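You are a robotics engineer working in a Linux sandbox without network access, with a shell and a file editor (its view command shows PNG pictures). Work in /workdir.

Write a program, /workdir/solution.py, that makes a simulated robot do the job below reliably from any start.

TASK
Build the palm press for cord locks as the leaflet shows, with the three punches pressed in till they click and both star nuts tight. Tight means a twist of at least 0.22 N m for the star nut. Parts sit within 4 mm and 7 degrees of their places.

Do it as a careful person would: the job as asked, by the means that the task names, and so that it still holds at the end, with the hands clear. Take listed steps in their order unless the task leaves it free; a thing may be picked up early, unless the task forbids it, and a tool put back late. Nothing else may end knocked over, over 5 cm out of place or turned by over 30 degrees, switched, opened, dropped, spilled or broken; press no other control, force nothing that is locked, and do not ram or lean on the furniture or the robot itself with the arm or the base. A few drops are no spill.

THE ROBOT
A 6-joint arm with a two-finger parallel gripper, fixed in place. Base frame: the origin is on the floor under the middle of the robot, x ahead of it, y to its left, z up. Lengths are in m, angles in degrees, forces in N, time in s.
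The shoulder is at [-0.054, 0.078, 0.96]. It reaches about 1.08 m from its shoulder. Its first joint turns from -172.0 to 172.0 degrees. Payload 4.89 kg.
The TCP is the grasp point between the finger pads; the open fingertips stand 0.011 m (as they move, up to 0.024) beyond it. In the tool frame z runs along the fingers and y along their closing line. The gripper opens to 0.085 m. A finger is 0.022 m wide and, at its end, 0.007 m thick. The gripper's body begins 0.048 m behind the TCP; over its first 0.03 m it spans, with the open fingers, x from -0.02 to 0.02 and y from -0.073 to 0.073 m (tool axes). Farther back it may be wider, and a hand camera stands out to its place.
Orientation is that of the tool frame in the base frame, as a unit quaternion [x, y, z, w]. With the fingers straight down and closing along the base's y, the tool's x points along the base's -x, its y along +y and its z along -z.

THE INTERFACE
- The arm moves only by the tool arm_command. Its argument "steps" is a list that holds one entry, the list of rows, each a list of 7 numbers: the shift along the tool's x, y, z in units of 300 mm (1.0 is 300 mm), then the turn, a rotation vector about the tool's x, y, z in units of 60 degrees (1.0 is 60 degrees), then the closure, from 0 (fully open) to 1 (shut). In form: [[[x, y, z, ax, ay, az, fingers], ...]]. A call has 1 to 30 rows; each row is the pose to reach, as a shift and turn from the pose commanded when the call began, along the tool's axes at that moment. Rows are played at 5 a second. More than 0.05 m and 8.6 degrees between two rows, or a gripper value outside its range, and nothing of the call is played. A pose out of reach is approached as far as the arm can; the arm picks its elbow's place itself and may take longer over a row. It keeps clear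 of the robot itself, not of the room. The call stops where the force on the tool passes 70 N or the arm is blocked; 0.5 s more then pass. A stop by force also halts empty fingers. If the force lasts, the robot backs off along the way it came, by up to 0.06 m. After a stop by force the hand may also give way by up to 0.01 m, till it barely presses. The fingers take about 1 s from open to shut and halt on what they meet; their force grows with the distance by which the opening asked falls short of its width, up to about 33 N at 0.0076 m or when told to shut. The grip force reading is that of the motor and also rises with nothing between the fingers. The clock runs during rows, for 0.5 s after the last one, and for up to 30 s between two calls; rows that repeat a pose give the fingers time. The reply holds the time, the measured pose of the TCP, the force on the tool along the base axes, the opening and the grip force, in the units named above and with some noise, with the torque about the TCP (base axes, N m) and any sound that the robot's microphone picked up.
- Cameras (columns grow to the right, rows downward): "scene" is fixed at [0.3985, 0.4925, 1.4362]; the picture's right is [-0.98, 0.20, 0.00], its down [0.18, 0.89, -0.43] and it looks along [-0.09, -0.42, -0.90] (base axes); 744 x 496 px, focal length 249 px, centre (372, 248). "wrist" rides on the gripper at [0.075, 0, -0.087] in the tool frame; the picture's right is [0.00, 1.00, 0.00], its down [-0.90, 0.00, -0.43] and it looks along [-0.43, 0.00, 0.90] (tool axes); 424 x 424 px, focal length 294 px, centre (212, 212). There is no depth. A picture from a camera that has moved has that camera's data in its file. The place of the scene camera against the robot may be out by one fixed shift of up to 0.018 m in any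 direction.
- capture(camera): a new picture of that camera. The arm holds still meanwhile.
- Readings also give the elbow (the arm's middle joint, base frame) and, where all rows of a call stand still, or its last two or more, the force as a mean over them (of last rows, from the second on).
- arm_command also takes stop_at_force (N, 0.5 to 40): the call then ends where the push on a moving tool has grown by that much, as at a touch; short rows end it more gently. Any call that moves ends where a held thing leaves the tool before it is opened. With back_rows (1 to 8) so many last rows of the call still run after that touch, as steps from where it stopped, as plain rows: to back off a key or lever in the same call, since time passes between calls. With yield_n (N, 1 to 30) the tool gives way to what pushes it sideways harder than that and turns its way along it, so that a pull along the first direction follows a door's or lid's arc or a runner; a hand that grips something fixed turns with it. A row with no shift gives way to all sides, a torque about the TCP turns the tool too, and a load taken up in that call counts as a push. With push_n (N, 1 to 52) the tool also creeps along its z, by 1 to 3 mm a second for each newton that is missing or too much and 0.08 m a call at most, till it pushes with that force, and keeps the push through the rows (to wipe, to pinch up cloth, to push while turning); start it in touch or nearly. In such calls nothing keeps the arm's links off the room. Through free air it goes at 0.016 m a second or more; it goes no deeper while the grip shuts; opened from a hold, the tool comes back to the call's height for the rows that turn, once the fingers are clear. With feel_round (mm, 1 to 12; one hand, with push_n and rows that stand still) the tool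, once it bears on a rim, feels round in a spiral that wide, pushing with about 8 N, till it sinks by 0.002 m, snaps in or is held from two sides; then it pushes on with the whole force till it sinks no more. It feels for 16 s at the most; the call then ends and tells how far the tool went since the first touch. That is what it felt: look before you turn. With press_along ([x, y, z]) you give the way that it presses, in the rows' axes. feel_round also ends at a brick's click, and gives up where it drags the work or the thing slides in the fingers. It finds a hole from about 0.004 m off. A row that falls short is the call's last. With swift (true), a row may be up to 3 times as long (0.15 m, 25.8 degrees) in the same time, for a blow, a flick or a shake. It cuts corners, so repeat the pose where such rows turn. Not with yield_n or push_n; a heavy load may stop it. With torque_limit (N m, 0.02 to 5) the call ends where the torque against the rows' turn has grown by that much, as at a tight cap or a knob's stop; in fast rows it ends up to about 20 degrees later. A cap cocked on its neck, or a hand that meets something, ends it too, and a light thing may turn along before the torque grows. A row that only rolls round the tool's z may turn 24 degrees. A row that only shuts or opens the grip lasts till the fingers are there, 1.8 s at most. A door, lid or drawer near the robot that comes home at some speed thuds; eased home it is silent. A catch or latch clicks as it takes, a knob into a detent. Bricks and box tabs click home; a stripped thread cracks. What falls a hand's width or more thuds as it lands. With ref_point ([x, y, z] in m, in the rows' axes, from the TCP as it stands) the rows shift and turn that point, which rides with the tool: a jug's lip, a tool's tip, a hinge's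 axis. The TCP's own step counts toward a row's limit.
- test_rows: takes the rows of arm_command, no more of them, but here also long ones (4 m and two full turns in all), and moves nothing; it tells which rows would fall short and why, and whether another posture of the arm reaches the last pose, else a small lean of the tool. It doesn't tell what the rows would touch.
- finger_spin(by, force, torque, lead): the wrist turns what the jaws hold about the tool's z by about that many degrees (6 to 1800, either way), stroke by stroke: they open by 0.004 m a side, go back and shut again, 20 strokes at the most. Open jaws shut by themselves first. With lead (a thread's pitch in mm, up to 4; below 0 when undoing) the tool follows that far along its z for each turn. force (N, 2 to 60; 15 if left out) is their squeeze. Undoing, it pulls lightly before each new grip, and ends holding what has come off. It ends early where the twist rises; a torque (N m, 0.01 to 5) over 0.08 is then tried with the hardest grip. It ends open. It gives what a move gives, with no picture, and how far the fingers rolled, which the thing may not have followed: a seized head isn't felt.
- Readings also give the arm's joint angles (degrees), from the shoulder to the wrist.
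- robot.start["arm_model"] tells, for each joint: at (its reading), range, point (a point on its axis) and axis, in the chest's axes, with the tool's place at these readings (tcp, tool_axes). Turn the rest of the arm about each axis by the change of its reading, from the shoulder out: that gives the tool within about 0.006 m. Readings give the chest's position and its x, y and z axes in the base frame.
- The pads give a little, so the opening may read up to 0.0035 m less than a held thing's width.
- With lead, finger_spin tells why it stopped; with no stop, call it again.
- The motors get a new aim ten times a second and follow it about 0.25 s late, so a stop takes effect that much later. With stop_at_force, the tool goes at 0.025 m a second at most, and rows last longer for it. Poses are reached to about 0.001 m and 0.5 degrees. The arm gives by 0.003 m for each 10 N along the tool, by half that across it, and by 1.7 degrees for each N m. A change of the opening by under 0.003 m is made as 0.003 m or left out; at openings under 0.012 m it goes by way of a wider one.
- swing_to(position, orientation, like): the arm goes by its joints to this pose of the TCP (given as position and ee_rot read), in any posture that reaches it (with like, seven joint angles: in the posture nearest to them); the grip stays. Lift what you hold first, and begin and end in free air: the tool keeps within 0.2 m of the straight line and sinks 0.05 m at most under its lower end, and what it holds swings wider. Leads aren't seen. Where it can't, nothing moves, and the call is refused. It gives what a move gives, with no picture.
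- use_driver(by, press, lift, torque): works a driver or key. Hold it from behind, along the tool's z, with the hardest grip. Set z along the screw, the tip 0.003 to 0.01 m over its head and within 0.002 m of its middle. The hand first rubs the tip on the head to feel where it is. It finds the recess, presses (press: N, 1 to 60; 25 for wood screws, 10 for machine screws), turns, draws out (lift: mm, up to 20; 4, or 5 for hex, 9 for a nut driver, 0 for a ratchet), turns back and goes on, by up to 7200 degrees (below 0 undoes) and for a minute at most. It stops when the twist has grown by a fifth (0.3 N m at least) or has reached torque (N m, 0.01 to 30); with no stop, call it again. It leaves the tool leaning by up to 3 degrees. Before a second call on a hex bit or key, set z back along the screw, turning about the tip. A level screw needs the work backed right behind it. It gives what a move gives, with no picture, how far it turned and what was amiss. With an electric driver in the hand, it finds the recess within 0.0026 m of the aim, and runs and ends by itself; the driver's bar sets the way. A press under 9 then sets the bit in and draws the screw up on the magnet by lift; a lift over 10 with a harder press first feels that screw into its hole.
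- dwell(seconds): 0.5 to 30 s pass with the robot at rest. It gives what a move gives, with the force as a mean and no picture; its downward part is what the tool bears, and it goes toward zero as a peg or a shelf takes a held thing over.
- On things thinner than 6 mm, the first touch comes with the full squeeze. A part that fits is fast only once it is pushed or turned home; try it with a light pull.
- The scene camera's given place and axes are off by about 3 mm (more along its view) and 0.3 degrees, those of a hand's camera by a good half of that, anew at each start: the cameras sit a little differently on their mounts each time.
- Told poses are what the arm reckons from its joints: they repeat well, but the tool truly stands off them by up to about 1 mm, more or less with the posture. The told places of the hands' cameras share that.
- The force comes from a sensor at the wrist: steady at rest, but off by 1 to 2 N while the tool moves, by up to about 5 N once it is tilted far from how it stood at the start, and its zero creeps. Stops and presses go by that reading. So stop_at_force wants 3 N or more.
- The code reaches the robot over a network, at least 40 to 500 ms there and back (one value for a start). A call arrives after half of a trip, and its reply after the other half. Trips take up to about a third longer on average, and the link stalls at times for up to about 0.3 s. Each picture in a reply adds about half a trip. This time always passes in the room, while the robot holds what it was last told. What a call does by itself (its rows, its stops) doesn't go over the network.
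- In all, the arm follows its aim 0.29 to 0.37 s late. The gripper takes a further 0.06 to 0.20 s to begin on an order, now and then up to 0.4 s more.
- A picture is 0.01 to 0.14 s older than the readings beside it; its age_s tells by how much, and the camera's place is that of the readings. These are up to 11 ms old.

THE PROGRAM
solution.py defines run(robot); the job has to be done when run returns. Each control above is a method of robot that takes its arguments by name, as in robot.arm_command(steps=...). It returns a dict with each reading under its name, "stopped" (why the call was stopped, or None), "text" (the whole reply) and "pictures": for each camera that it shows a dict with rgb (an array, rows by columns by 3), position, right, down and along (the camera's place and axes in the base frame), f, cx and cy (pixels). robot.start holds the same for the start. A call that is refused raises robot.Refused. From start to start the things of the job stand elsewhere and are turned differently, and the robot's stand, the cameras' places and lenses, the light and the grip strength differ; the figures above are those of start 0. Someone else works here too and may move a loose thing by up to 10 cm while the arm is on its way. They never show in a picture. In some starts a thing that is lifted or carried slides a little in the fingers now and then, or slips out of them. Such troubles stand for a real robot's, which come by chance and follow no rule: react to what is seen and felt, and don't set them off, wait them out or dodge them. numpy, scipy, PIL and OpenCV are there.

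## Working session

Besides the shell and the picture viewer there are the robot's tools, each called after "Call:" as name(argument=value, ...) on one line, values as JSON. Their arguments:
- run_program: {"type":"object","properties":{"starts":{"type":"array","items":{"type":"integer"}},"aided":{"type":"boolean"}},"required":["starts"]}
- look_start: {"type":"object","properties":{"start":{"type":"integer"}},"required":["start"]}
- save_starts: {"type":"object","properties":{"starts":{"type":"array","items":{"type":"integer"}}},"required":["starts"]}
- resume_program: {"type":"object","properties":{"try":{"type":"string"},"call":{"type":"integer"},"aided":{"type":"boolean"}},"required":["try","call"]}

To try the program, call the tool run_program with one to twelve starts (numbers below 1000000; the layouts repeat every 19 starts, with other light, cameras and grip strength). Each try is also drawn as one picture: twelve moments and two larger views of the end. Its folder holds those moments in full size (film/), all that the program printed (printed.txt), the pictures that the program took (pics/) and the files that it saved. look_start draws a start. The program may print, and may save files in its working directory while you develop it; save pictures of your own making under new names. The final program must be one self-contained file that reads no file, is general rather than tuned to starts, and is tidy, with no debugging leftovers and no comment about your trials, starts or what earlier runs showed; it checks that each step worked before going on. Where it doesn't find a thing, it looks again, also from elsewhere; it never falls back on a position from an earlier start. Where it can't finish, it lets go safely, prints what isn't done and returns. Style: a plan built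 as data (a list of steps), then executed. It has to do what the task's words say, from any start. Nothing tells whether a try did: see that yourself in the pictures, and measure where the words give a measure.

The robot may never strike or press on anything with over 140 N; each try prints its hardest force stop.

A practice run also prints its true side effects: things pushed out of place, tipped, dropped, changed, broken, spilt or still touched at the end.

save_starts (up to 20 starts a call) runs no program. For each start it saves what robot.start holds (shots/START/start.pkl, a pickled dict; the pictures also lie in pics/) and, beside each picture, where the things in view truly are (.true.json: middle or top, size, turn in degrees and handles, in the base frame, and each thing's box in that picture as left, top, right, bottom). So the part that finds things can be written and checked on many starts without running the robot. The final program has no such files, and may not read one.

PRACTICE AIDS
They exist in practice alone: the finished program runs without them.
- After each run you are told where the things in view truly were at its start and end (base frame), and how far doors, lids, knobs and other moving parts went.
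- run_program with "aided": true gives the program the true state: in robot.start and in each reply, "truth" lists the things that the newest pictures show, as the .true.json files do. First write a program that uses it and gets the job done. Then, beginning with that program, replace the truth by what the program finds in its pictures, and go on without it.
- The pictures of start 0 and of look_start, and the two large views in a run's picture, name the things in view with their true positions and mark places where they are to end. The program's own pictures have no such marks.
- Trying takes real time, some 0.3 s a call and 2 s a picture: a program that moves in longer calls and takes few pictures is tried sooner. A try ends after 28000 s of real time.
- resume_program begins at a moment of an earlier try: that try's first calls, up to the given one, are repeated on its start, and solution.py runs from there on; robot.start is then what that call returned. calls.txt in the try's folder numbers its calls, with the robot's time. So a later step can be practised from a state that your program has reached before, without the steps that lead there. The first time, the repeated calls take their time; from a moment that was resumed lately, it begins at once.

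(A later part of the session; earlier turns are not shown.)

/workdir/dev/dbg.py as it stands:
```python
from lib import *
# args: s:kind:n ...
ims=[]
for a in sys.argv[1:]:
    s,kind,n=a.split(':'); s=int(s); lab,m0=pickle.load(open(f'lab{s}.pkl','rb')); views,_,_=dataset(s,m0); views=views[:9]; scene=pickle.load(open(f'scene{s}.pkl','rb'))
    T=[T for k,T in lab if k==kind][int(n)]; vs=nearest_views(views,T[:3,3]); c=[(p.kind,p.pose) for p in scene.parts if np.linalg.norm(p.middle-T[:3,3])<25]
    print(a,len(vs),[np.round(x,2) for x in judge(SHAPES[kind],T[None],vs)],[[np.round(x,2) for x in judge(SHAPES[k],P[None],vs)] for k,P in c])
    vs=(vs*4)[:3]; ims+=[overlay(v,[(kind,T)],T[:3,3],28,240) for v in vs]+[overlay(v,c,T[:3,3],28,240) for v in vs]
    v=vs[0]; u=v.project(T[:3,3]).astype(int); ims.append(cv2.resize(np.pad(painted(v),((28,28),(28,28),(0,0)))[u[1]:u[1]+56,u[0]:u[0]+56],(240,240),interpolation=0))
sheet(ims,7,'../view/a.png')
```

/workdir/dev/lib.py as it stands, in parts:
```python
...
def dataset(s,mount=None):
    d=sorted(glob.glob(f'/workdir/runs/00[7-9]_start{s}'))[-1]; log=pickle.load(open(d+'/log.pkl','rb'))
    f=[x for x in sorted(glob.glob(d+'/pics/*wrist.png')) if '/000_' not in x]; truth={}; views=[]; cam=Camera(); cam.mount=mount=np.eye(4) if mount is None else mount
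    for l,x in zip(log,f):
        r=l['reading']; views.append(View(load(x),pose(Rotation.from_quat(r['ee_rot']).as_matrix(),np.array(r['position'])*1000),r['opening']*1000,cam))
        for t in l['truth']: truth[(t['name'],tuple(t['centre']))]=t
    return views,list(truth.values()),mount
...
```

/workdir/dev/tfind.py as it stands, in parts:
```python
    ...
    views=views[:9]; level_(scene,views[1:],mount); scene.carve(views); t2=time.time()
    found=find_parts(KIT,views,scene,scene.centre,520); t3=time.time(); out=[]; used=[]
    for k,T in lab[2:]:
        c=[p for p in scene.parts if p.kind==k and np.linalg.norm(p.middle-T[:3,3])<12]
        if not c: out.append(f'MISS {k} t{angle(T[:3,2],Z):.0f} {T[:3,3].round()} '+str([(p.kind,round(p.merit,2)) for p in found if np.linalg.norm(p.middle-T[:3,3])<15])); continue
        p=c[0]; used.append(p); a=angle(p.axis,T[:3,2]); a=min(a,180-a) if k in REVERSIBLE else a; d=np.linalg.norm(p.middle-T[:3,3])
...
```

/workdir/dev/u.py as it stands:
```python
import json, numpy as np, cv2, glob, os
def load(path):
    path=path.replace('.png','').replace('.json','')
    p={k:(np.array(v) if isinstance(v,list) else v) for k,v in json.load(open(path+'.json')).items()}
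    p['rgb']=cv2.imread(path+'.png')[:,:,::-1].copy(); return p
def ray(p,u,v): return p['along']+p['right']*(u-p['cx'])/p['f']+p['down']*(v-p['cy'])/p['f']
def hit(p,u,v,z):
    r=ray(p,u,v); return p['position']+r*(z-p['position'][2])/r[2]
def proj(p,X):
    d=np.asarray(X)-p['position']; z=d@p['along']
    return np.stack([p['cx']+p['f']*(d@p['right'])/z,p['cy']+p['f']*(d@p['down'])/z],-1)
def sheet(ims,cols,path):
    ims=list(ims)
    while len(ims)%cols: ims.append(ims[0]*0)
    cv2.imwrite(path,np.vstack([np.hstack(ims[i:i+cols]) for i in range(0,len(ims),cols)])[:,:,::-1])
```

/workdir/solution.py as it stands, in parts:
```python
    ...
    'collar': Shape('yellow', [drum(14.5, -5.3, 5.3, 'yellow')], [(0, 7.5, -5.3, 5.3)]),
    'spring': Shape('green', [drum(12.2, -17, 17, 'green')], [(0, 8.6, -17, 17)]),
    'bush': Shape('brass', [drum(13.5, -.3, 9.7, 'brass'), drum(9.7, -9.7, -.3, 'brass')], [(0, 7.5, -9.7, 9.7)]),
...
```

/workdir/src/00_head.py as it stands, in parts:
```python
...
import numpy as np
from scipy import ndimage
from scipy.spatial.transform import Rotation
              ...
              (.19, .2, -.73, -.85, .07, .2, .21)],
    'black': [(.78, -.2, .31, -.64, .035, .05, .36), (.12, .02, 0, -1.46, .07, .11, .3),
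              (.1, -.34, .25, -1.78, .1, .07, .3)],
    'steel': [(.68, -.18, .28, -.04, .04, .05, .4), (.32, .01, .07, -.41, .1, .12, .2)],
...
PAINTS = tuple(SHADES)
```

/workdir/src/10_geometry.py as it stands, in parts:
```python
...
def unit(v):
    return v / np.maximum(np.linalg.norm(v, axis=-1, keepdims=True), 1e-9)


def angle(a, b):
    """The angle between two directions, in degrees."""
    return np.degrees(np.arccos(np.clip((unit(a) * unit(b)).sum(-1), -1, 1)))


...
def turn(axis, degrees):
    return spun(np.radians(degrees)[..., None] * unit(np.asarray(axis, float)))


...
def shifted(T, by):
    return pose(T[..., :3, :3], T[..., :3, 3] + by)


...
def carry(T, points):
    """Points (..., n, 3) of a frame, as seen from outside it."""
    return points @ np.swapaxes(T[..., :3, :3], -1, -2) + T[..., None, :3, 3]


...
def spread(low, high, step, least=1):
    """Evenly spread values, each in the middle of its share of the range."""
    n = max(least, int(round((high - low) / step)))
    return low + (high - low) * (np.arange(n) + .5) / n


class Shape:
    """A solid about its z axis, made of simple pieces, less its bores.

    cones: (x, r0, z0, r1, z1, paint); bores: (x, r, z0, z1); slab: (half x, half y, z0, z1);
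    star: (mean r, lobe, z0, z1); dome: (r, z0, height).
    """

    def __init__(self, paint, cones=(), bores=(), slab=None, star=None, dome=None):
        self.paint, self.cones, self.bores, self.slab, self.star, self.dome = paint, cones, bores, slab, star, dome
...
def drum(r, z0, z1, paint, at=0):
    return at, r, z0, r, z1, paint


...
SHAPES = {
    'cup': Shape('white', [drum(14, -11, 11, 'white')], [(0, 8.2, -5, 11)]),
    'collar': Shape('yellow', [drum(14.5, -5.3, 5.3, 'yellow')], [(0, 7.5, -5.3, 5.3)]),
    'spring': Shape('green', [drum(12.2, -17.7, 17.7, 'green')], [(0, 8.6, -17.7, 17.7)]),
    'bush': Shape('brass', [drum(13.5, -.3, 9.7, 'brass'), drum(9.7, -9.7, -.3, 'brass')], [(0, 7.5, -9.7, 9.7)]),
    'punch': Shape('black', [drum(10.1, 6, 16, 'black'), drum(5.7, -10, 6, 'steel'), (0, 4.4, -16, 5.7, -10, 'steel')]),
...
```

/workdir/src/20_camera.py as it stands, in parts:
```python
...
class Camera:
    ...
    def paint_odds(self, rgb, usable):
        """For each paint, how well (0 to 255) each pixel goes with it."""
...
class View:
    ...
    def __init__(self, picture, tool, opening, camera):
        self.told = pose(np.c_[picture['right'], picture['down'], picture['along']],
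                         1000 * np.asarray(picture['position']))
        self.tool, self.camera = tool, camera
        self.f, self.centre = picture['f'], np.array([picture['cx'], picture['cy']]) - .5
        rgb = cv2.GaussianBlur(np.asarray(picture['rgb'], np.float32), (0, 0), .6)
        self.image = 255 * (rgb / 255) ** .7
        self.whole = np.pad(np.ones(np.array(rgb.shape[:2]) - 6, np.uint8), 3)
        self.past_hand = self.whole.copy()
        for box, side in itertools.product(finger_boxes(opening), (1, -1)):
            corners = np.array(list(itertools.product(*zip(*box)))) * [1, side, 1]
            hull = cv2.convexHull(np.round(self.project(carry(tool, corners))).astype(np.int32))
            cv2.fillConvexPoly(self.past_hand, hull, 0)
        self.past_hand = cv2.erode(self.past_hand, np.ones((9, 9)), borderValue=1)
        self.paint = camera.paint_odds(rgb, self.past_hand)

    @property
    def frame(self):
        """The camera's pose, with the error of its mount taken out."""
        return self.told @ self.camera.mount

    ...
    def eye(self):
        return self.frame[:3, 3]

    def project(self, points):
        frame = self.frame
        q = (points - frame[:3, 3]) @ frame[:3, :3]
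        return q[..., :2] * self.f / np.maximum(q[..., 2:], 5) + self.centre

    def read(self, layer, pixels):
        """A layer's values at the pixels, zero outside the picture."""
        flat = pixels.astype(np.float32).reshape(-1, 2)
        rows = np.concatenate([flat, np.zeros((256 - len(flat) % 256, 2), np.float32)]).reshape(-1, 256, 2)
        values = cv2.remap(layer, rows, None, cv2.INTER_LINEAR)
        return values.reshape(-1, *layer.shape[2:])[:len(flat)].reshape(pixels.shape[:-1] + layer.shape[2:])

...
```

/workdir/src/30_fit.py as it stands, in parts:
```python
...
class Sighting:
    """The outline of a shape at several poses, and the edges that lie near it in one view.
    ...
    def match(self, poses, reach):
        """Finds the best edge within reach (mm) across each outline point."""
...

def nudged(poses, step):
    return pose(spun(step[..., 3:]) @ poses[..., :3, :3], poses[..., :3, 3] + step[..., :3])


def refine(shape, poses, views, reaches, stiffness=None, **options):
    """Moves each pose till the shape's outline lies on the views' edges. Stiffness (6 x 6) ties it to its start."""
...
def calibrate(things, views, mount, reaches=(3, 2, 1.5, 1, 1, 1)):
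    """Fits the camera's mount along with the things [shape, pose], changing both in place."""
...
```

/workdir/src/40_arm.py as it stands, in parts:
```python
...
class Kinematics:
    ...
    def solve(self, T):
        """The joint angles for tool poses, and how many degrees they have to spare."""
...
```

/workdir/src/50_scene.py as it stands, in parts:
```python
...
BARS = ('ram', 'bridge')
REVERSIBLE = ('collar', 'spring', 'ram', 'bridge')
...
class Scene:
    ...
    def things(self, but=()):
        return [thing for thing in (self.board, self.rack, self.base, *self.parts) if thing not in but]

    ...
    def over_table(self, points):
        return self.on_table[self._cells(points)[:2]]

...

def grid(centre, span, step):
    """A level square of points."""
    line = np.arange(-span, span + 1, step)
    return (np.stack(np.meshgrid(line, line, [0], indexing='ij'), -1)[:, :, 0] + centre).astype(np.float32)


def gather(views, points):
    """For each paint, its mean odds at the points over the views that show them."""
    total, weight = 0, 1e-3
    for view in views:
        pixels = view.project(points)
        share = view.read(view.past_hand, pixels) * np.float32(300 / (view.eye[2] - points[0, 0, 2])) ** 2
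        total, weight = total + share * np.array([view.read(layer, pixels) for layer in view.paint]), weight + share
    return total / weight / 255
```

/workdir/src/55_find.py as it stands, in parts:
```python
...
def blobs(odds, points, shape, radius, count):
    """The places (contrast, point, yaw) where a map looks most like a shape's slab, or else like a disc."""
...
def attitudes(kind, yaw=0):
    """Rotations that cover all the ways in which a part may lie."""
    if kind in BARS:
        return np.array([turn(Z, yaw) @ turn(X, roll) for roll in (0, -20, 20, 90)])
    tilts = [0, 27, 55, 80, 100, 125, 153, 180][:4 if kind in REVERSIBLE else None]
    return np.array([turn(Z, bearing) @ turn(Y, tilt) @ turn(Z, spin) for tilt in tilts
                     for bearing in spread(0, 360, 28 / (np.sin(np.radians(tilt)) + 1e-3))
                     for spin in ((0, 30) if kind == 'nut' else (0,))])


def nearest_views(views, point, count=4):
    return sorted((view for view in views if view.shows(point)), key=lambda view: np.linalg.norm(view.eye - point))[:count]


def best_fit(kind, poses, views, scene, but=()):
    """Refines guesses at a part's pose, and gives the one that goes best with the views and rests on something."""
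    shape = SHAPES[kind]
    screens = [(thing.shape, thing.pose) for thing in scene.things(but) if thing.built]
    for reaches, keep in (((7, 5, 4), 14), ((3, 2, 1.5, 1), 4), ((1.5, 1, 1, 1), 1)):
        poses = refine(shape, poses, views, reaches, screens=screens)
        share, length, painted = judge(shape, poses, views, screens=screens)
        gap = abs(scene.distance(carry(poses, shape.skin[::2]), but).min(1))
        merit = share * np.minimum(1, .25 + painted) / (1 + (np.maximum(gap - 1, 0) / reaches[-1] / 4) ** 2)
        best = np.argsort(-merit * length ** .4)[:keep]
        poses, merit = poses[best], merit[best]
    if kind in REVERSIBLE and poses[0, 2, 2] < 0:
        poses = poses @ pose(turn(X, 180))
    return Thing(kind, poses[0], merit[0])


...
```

View /workdir/view/a.png

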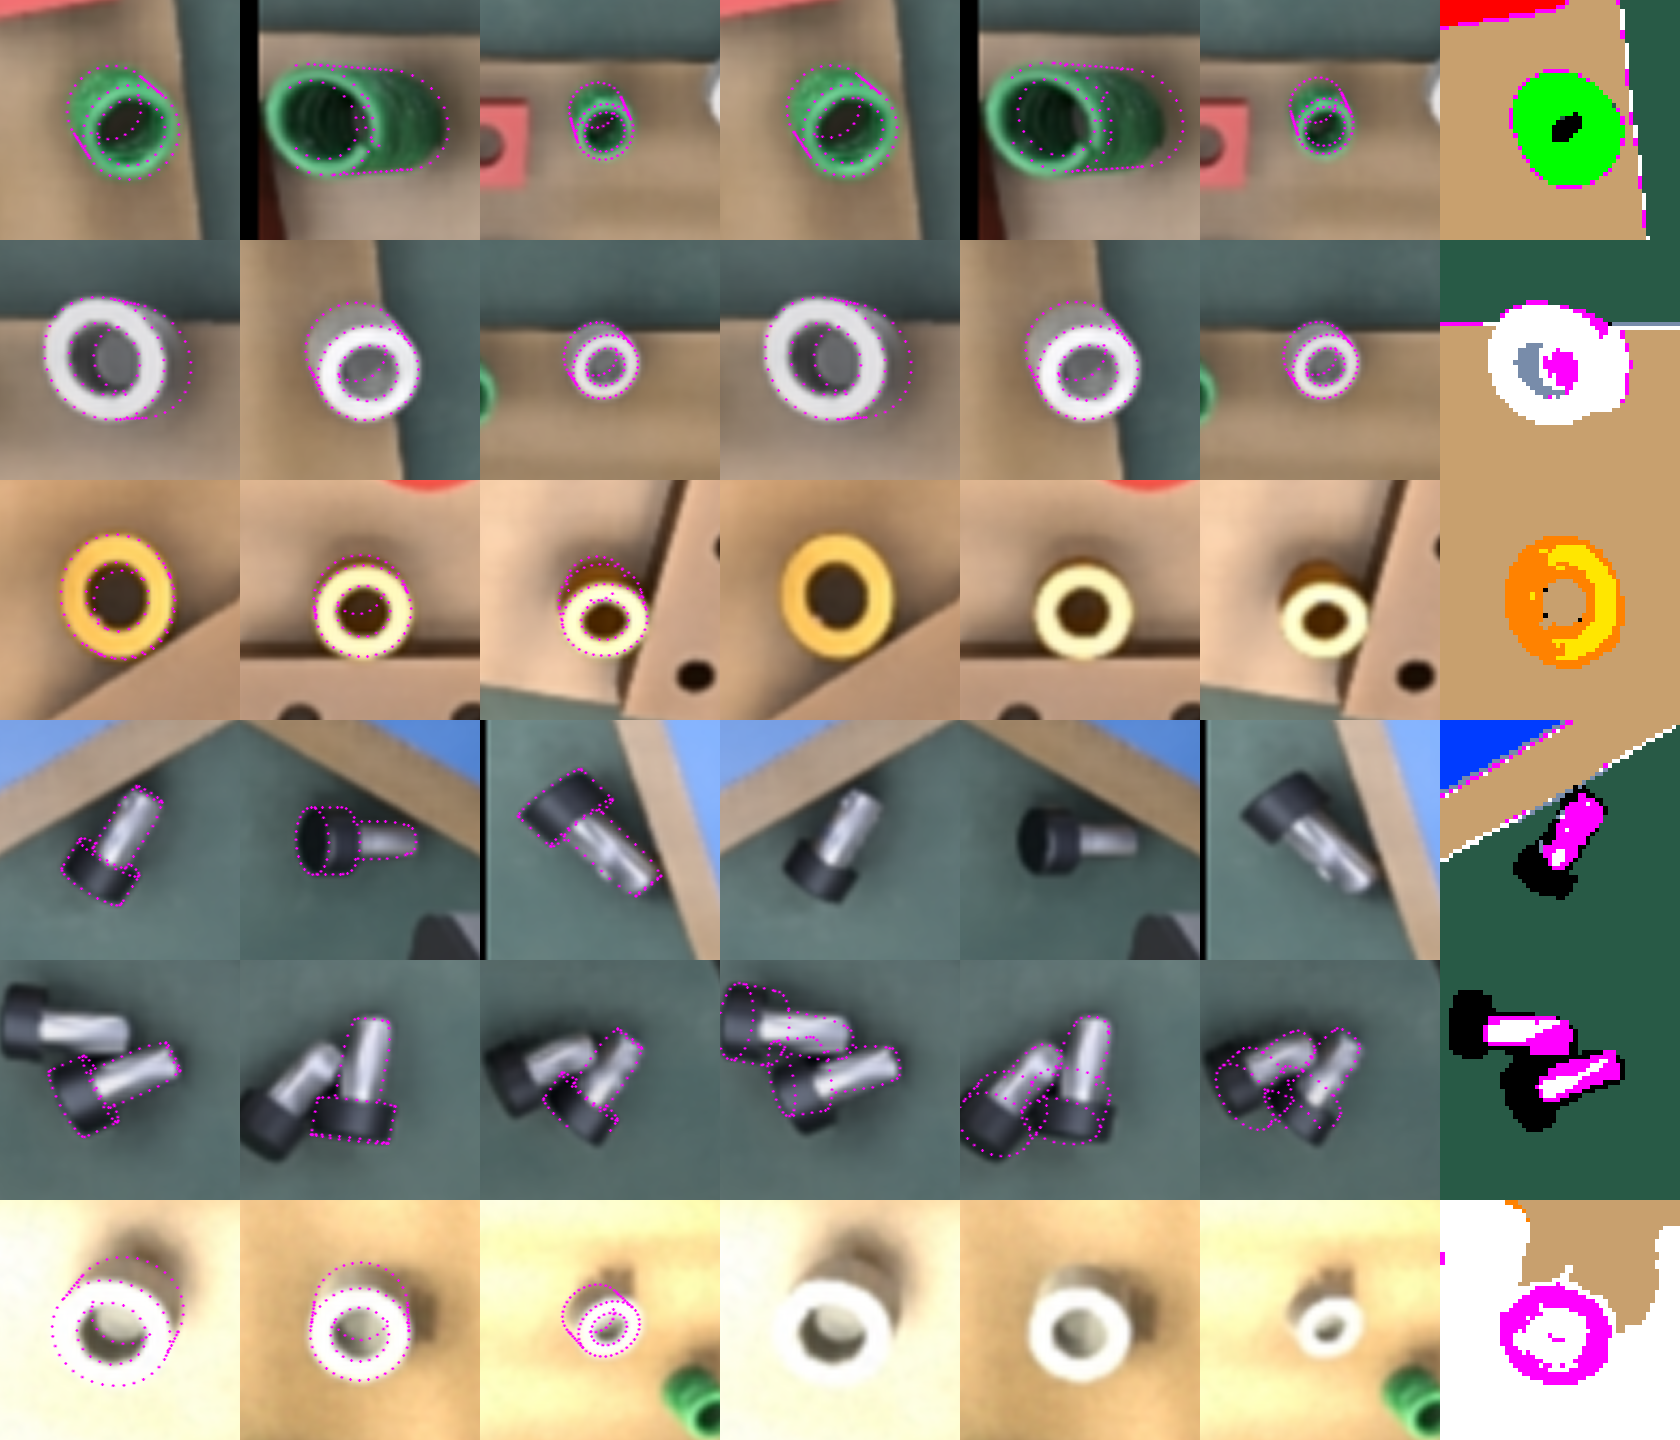

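```bash
cd /workdir && python3 - <<'E'
s=open('src/00_head.py').read()
s=s.replace("from scipy import ndimage","from scipy import ndimage, sparse")
open('src/00_head.py','w').write(s)
s=open('src/20_camera.py').read()
s=s.replace("        self.paint = camera.paint_odds(rgb, self.past_hand)\n","        self.paint = camera.paint_odds(rgb, self.past_hand)\n        self.trust = self.past_hand * np.where(rgb[..., :2].min(-1) > 246, 1, 8).astype(np.uint8)\n")
open('src/20_camera.py','w').write(s)
s=open('src/50_scene.py').read()
s=s.replace("share = view.read(view.past_hand, pixels) *","share = view.read(view.trust, pixels) *")
open('src/50_scene.py','w').write(s)

s=open('src/30_fit.py').read()
s=s.replace('''def nudged(''','''def scan(shape, poses, views, reach=(12, 12, 14), **options):
    """Tries each pose at all shifts within reach. Gives it at its best shift, with the length of outline on edges."""
    cell, slack = 1.5, int(np.linalg.norm(reach) / 2 + 2)
    shifts = cell * np.array(list(itertools.product(*(range(-int(r / cell), int(r / cell) + 1) for r in reach))))
    middle, fit = poses[:, :3, 3].mean(0), 0
    for view in views:
        s = Sighting(shape, poses, view, **options)
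        origin, scale = view.project(middle), cell * view.f / ((middle - view.eye) @ view.frame[:3, 2])
        spots = (view.project(carry(poses, s.points)) - origin) / scale
        runs = ((view.project(carry(poses, s.points + .1 * s.steps)) - origin) / scale - spots)[s.shown] * 10 * cell
        spots = np.round(spots[s.shown]).astype(int)
        half = int(abs(spots).max(initial=0))
        pixels = origin + scale / 2 * grid(np.zeros(3), 2 * (half + slack), 1)[..., :2]
        along_u, along_v = np.gradient(view.read(view.image, pixels), axis=(0, 1))
        edges = np.stack([(along_v ** 2 - along_u ** 2).sum(-1), -2 * (along_u * along_v).sum(-1)], -1)
        edges *= view.read(s.usable, pixels)[..., None] / (np.linalg.norm(edges, axis=-1, keepdims=True) + 25)
        edges = cv2.GaussianBlur(edges, (0, 0), 1.2)[::2, ::2]
        windows = np.lib.stride_tricks.sliding_window_view(edges, (2 * slack + 1,) * 2, (0, 1))
        cells, column = np.unique((spots + half) @ [2 * half + 1, 1], return_inverse=True)
        windows = windows[cells // (2 * half + 1), cells % (2 * half + 1)].reshape(len(cells), 2, -1)
        wanted = (runs @ [1, 1j]) ** 2 / (np.linalg.norm(runs, axis=1) + 1e-9)
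        response = sum(sparse.csr_matrix((weights, (np.nonzero(s.shown)[0], column)), (len(poses), len(cells)))
                       @ windows[:, k] for k, weights in enumerate((wanted.real, wanted.imag)))
        response -= .15 * np.bincount(np.nonzero(s.shown)[0], abs(wanted), len(poses))[:, None]
        offsets = np.clip(np.round((view.project(middle + shifts) - origin) / scale), -slack, slack).astype(int)
        fit = fit + response.astype(np.float32)[:, (offsets + slack) @ [2 * slack + 1, 1]]
    return shifted(poses, shifts[fit.argmax(1)]), fit.max(1)


def nudged(''',1)
open('src/30_fit.py','w').write(s)

s=open('src/50_scene.py').read()
g=s[s.index('def grid('):s.index('def gather(')]
s=s.replace(g,''); open('src/50_scene.py','w').write(s)
s=open('src/10_geometry.py').read()
s=s.replace('class Shape:',g+'class Shape:'); open('src/10_geometry.py','w').write(s)

s=open('src/55_find.py').read()
s=s.replace('''    tilts = [0, 27, 55, 80, 100, 125, 153, 180][:4 if kind in REVERSIBLE else None]
    return np.array([turn(Z, bearing) @ turn(Y, tilt) @ turn(Z, spin) for tilt in tilts
                     for bearing in spread(0, 360, 28 / (np.sin(np.radians(tilt)) + 1e-3))
                     for spin in ((0, 30) if kind == 'nut' else (0,))])
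''','''    step = 11.25 if kind == 'rod' else 22.5
    tilts = np.arange(0, 91 if kind in (*REVERSIBLE, 'rod') else 181, step)
    angles = [(bearing, tilt, spin - bearing) for tilt in tilts for spin in ((0, 20, 40) if kind == 'nut' else (0,))
              for bearing in spread(0, 360, .7 * step / (np.sin(np.radians(tilt)) + 1e-3))]
    return Rotation.from_euler('ZYZ', angles, degrees=True).as_matrix()
''')
s=s.replace('''    for reaches, keep in (((7, 5, 4), 14), ((3, 2, 1.5, 1), 4), ((1.5, 1, 1, 1), 1)):
''','''    if kind in BARS:
        poses = refine(shape, poses, views, (8, 6, 4, 3), screens=screens)
    else:
        poses, fit = scan(shape, poses, views, screens=screens)
        poses = poses[np.argsort(-fit)[:12]]
    for reaches, keep in (((2.5, 2, 1.5), 3), ((1.5, 1, 1, 1), 1)):
''')
open('src/55_find.py','w').write(s)
s=open('dev/tfind.py').read()
s=s.replace("t3=time.time(); out=[]","calibrate([(t.shape,t.pose) for t in scene.things([scene.board])],views[1:],mount,(2,1.5,1,1)); t3=time.time(); out=[]").replace("round(p.merit,2)","round(float(p.merit),2)")
open('dev/tfind.py','w').write(s)
E
cd dev; export OMP_NUM_THREADS=1 OPENBLAS_NUM_THREADS=1; python3 tfind.py 19 20 21 & python3 tfind.py 22 31 32; wait
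```

```text
19 1+0+12s 17 e0 [ 2.  0. -2.] dm [ 0.1 -0.1  0.5] false 0.44 nut spring t1 d2.5 a4 m0.69; spring t1 d2.6 a3 m0.63; MISS bush t1 [715.  -2. 758.] []; punch t79 d8.5 a37 m0.33; +bush m0.23
22 1+0+12s 17 e0 [ 1.  2. -0.] dm [-0.2 -0.1  0.9] false 0.51 nut spring t1 d2.9 a0 m0.61; rod t1 d3.6 a6 m0.76
20 1+0+10s 16 e0 [-2.  1.  4.] dm [ 0.3  0.2 -0.4] false 0.45 nut cup t26 d0.1 a177 m0.80; spring t2 d2.3 a2 m0.56; MISS bush t2 [759. -45. 758.] []; rod t1 d2.9 a1 m0.66; MISS punch t3 [850.  30. 766.] []; +bush m0.30
31 1+0+11s 17 e0 [-4.  0.  1.] dm [-0.2  0.4  0.5] false 0.50 cup collar t8 d2.2 a7 m0.72; MISS bush t179 [498.  23. 750.] []; collar t4 d3.2 a4 m0.68; spring t1 d6.2 a19 m0.46; rod t82 d2.1 a10 m0.57; punch t54 d2.5 a14 m0.52; punch t76 d0.8 a7 m0.52; +bush m0.27
21 1+0+9s 17 e0 [1. 1. 1.] dm [ 0.  -0.3  0.6] false 0.59 cup spring t1 d2.3 a1 m0.58; bush t4 d2.1 a4 m0.76; MISS bush t174 [447.  43. 750.] []; +bush m0.23
32 1+0+9s 17 e0 [-2.  2.  1.] dm [-0.  -0.  -0.9] false 0.46 nut MISS cup t26 [583. 476. 757.] []; MISS collar t1 [620. 557. 755.] []; spring t88 d4.7 a22 m0.63; MISS bush t1 [686. 128. 759.] []; rod t0 d2.3 a1 m0.68; punch t79 d4.1 a13 m0.46; punch t79 d3.0 a8 m0.50; punch t78 d4.7 a14 m0.50; +cup m0.58; +collar m0.42; +bush m0.25
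```

```bash
cd /workdir/dev; export OMP_NUM_THREADS=1 OPENBLAS_NUM_THREADS=1; python3 - <<'E'
from lib import *
for s,k in ((20,'cup'),(31,'spring'),(19,'punch'),(32,'spring'),(20,'punch'),(32,'punch')):
    lab,_=pickle.load(open(f'lab{s}.pkl','rb')); print(s,k,[(round(angle(T[:3,2],Z)),T[:3,3].round().tolist()) for kk,T in lab if kk==k])
sc=pickle.load(open('scene21.pkl','rb')); views,_,_=dataset(21); pts=grid([*sc.centre[:2],758],520,4); od=gather(views[:9],pts)
print([(round(float(c),2),p[:2].round().tolist()) for c,p,y in blobs(od[PAINTS.index('brass')]*sc.over_table(pts),pts,SHAPES['bush'],13.5,14)])
E
```

```text
20 cup [(26, [670.0, 662.0, 755.0]), (1, [826.0, 480.0, 759.0]), (2, [995.0, 250.0, 750.0])]
31 spring [(1, [702.0, 453.0, 768.0]), (1, [637.0, 487.0, 768.0])]
19 punch [(79, [804.0, 42.0, 758.0]), (79, [839.0, 272.0, 750.0]), (80, [846.0, 89.0, 750.0])]
32 spring [(88, [668.0, 671.0, 752.0]), (1, [736.0, 565.0, 767.0])]
20 punch [(79, [906.0, 341.0, 758.0]), (76, [961.0, 339.0, 749.0]), (3, [850.0, 30.0, 766.0])]
32 punch [(79, [887.0, 327.0, 750.0]), (79, [898.0, 133.0, 750.0]), (78, [913.0, 91.0, 750.0])]
[(0.77, [553.0, 74.0]), (0.62, [853.0, 778.0]), (0.57, [877.0, 798.0]), (0.55, [725.0, 778.0]), (0.52, [769.0, 790.0]), (0.49, [945.0, -118.0]), (0.48, [753.0, 778.0]), (0.48, [757.0, -98.0]), (0.46, [453.0, 42.0]), (0.46, [933.0, -90.0]), (0.45, [949.0, -218.0]), (0.42, [941.0, -158.0]), (0.41, [753.0, -218.0]), (0.41, [837.0, 822.0])]
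```

```bash
cd /workdir/dev; export OMP_NUM_THREADS=1 OPENBLAS_NUM_THREADS=1; python3 dbg.py 20:cup:0 31:spring:0 19:punch:1 32:spring:0 20:punch:2 32:punch:0
```

```text
20:cup:0 3 [array([0.71]), array([465.09]), array([0.87])] [[array([0.82]), array([376.88]), array([0.86])]]
31:spring:0 4 [array([0.54]), array([799.76]), array([0.82])] [[array([0.67]), array([801.86]), array([0.86])]]
19:punch:1 4 [array([0.63]), array([536.12]), array([0.68])] [[array([0.64]), array([534.73]), array([0.68])]]
32:spring:0 3 [array([0.43]), array([501.57]), array([0.92])] [[array([0.6]), array([488.72]), array([0.89])]]
20:punch:2 4 [array([0.67]), array([503.8]), array([0.41])] []
32:punch:0 4 [array([0.62]), array([534.31]), array([0.58])] [[array([0.56]), array([534.03]), array([0.56])]]
```

View /workdir/view/a.png

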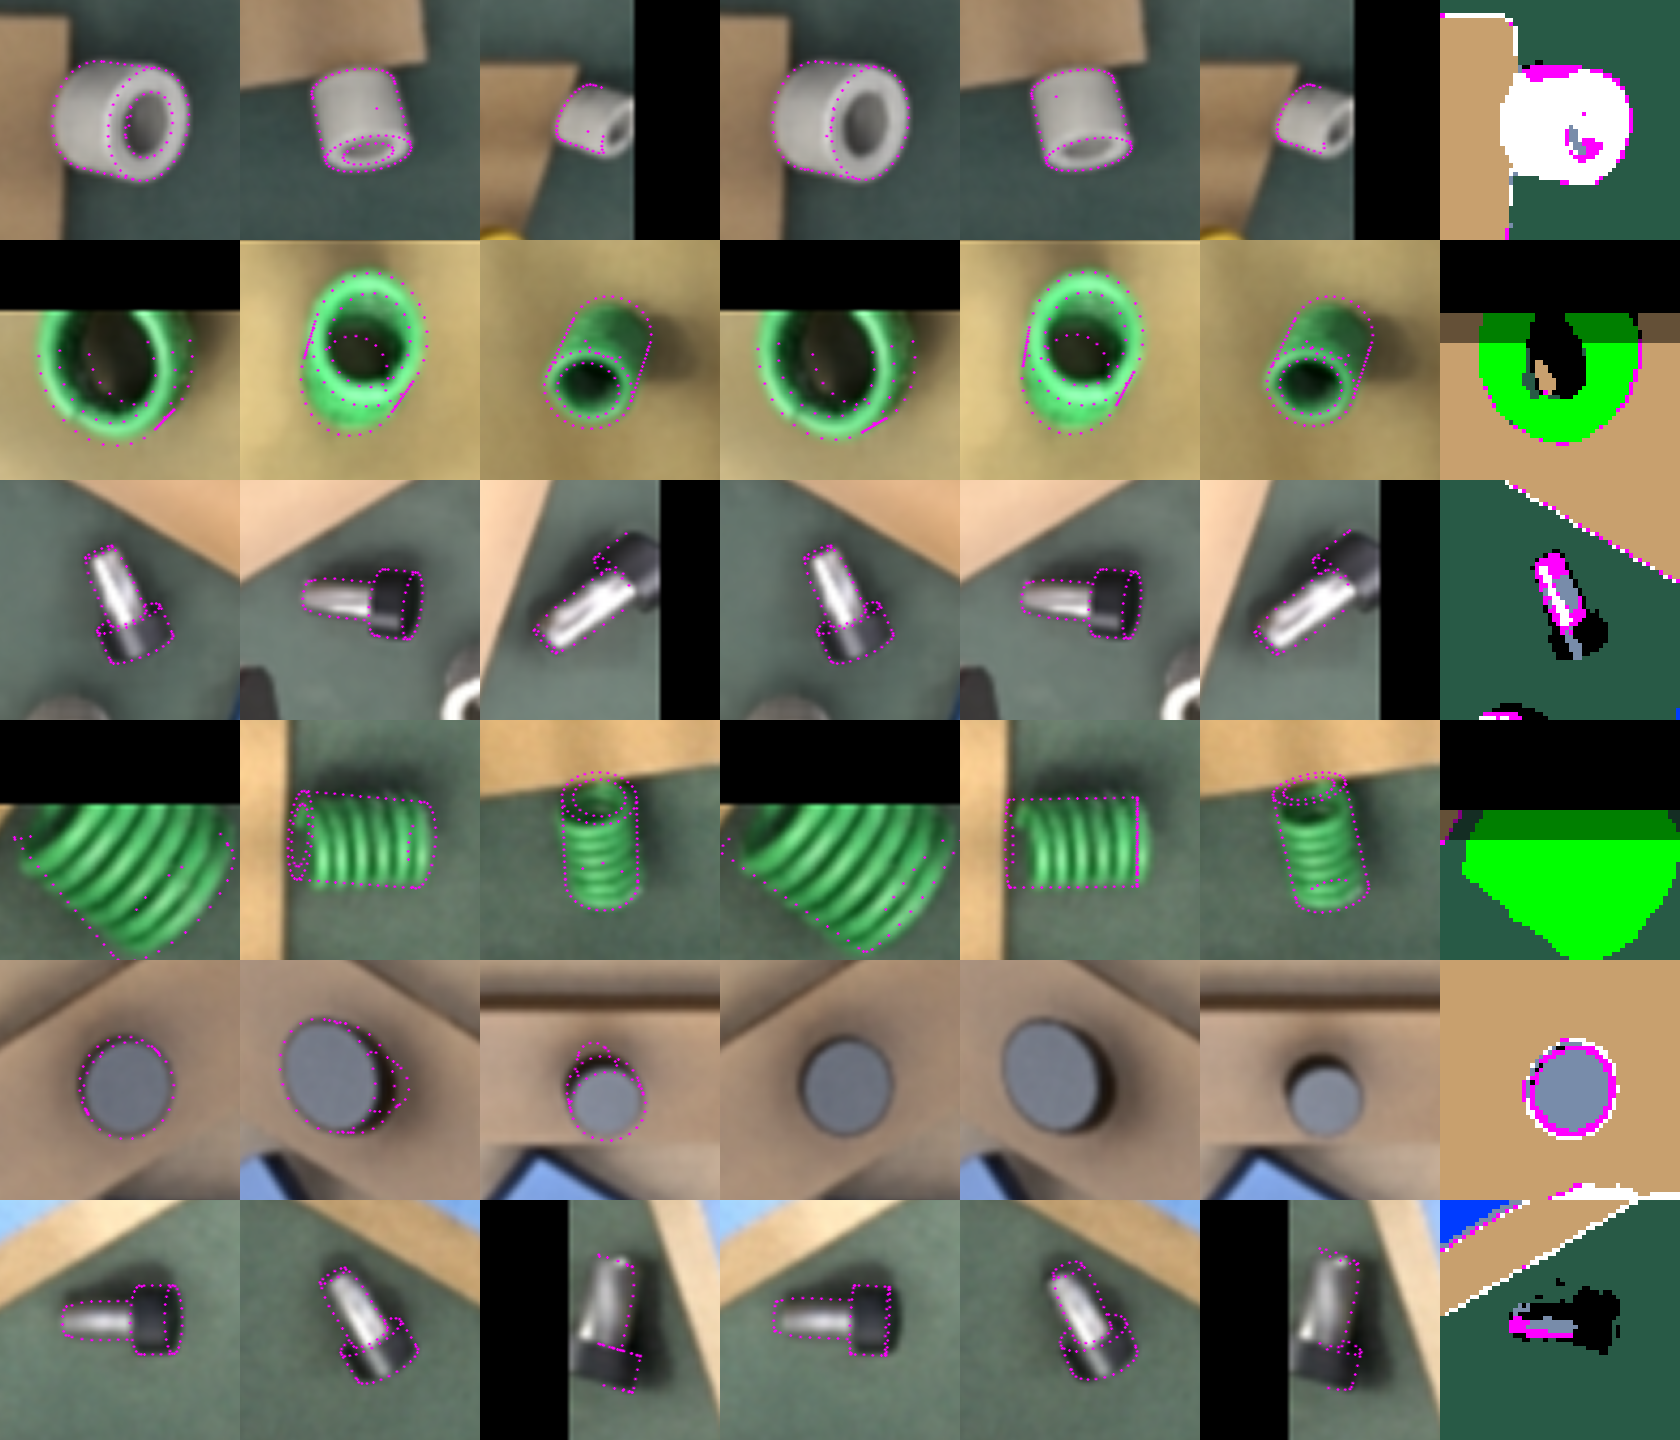

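```bash
cd /workdir && python3 - <<'E'
s=open('src/00_head.py').read()
s=s.replace("""    'black': [(.78, -.2, .31, -.64, .035, .05, .36), (.12, .02, 0, -1.46, .07, .11, .3),
              (.1, -.34, .25, -1.78, .1, .07, .3)],""","""    'black': [(.6, -.2, .31, -.7, .035, .05, .36), (.2, -.2, .31, -.15, .035, .05, .25),
              (.1, .02, 0, -1.46, .07, .11, .3), (.1, -.34, .25, -1.78, .1, .07, .3)],""")
open('src/00_head.py','w').write(s)
s=open('src/20_camera.py').read()
s=s.replace("        self.image = 255 * (rgb / 255) ** .7\n","")
s=s.replace("""1, 8).astype(np.uint8)
""","""1, 8).astype(np.uint8)
        self.image = 255 * (rgb / 255) ** .7
        coils = cv2.erode(self.paint[PAINTS.index('green')], np.ones((2, 2)))[..., None] / np.float32(255)
        self.image += .8 * coils * ((self.image * coils).sum((0, 1)) / (coils.sum() + 1) - self.image)
""").replace("cv2.erode(self.paint[PAINTS.index('green')], np.ones((2, 2)))","self.paint[PAINTS.index('green')]")
open('src/20_camera.py','w').write(s)
s=open('src/10_geometry.py').read()
s=s.replace("drum(12.2, -17.7, 17.7, 'green')], [(0, 8.6, -17.7, 17.7)]","drum(12.2, -17, 17, 'green')], [(0, 8.6, -17, 17)]")
open('src/10_geometry.py','w').write(s)
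E
cd dev; cat > resid.py <<'E'
from lib import *
from collections import defaultdict
R=defaultdict(list)
for s in range(19,38):
    lab,m0=pickle.load(open(f'lab{s}.pkl','rb')); views,_,_=dataset(s,m0)
    for k,T in lab:
        if k in('rack',): continue
        sh=SHAPES[k]; vs=nearest_views(views[1:],T[:3,3],5); T=refine(sh,T[None],vs,(1.5,1,1))[0]
        for v in vs[:2]:
            g=Sighting(sh,T[None],v).match(T[None],1.5); P=g.points[0]; n=len(sh.creases)
            at=np.array(sorted({0}|{c[0] for c in (*sh.cones,*sh.bores)})); c=at[abs(P[:,:1]-at).argmin(1)]; rad=(P-np.outer(c,X))*[1,1,0]; r=np.linalg.norm(rad,axis=1)
            dr=(g.pull[0]*(unit(rad)@T[:3,:3].T)).sum(1)/g.scale; dz=g.pull[0]@T[:3,2]/g.scale; m=g.miss[0]/g.scale
            for i in np.nonzero(g.shown[0]&(g.strength[0]>.3))[0]:
                if sh.slab and r[i]>15: key=(k,'slab',round(P[i,2]))
                elif sh.star and r[i]>13: key=(k,'star',round(P[i,2]))
                else: key=(k,round(r[i],1),round(P[i,2],1)) if i<n else (k,'side',round(r[i]))
                R[key].append((dr[i],dz[i],m[i]))
for key,x in sorted(R.items(),key=str):
    x=np.array(x)
    if len(x)<150 or key[1]=='slab': continue
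    w=np.ones(len(x))
    for i in range(8):
        A=x[:,:2]; sol=np.linalg.solve(A.T@(A*w[:,None])+np.eye(2)*w.sum()*.02,A.T@(w*x[:,2])); e=x[:,2]-A@sol; w=1/(1+(e/.4)**2)
    print(key,len(x),'dr,dz',sol,'mad',np.median(abs(e)).round(2),end=' | ' if key[1]!='side' else '\n')
E
export OMP_NUM_THREADS=1 OPENBLAS_NUM_THREADS=1; python3 resid.py | sed 's/np.float64//g; s/[()]//g; s/dr,dz//g'
```

```text
'base', 'side', 4 376  [-0.04  0.  ] mad 0.35
'base', 'side', 7 2078  [-0.03 -0.  ] mad 0.16
'base', 14.4, 10.3 2053  [-0.01  0.21] mad 0.26 | 'base', 14.4, 18.3 3625  [-0.09 -0.12] mad 0.12 | 'base', 3.9, 118.5 291  [-0.12  0.54] mad 0.37 | 'base', 3.9, 142.0 451  [-0.15 -0.19] mad 0.61 | 'base', 6.9, 118.5 565  [-0.52  0.27] mad 0.34 | 'base', 6.9, 18.3 533  [-0.04  0.14] mad 0.15 | 'bridge', 4.5, -5.8 260  [ 0.27 -0.31] mad 0.44 | 'bridge', 4.5, 5.8 803  [-0.18  0.05] mad 0.2 | 'bridge', 6.5, -5.8 247  [ 0.2  -0.11] mad 0.46 | 'bridge', 6.5, 5.8 608  [-0.14  0.07] mad 0.18 | 'bush', 'side', 14 438  [-0.22  0.  ] mad 0.31
'bush', 13.5, -0.3 1470  [0.16 0.66] mad 0.33 | 'bush', 13.5, 9.7 2210  [-0.08 -0.2 ] mad 0.24 | 'bush', 7.5, -9.7 631  [0.01 0.06] mad 0.39 | 'bush', 7.5, 9.7 1150  [-0.14 -0.2 ] mad 0.21 | 'bush', 9.7, -0.3 176  [0.13 0.28] mad 0.37 | 'bush', 9.7, -9.7 535  [-0.14  0.02] mad 0.39 | 'collar', 'side', 14 491  [-0.09  0.  ] mad 0.22
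'collar', 14.5, -5.3 1295  [-0.27  0.18] mad 0.33 | 'collar', 14.5, 5.3 2581  [-0.02 -0.17] mad 0.17 | 'collar', 7.5, -5.3 605  [0.13 0.02] mad 0.4 | 'collar', 7.5, 5.3 1351  [-0.21 -0.12] mad 0.19 | 'cup', 'side', 14 1711  [-0.06 -0.  ] mad 0.26
'cup', 14.0, -11.0 1801  [-0.17  0.23] mad 0.25 | 'cup', 14.0, 11.0 3696  [-0.01 -0.04] mad 0.19 | 'cup', 8.2, -5.0 907  [-0.23 -0.27] mad 0.72 | 'cup', 8.2, 11.0 2164  [-0.13 -0.28] mad 0.22 | 'nut', 'star', -3 1321  [-0.01  0.15] mad 0.2 | 'nut', 'star', 8 2539  [ 0.03 -0.09] mad 0.17 | 'nut', 4.0, 8.0 539  [-0.13  0.11] mad 0.18 | 'punch', 'side', 10 895  [-0.04  0.  ] mad 0.16
'punch', 'side', 5 397  [ 0.06 -0.01] mad 0.55
'punch', 'side', 6 985  [-0.1 -0. ] mad 0.51
'punch', 10.1, 16.0 2374  [-0.3  -0.11] mad 0.35 | 'punch', 10.1, 6.0 1670  [-0.07  0.01] mad 0.25 | 'punch', 4.4, -16.0 786  [-0.11  0.26] mad 0.35 | 'punch', 5.7, 6.0 374  [0.36 0.01] mad 0.27 | 'ram', 10.2, -5.8 819  [0.13 0.02] mad 0.39 | 'ram', 10.2, 5.8 1511  [-0.12 -0.08] mad 0.15 | 'ram', 6.2, -5.8 875  [ 0.12 -0.  ] mad 0.47 | 'ram', 6.2, 5.8 1658  [-0.16  0.  ] mad 0.16 | 'rod', 'side', 19 719  [-0.18 -0.21] mad 0.21
'rod', 'side', 6 630  [0.1  0.02] mad 0.3
'rod', 19.0, 22.5 793  [-0.24 -0.03] mad 0.2 | 'rod', 5.7, -43.5 209  [ 0.   -0.11] mad 0.27 | 'spring', 'side', 12 1825  [0.54 0.  ] mad 0.35
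'spring', 12.2, -17.0 1069  [0.17 0.45] mad 0.31 | 'spring', 12.2, 17.0 1711  [ 0.25 -0.21] mad 0.54 | 'spring', 8.6, -17.0 495  [-0.01  0.14] mad 0.54 | 'spring', 8.6, 17.0 1363  [-0.19 -0.01] mad 0.46 | 
```

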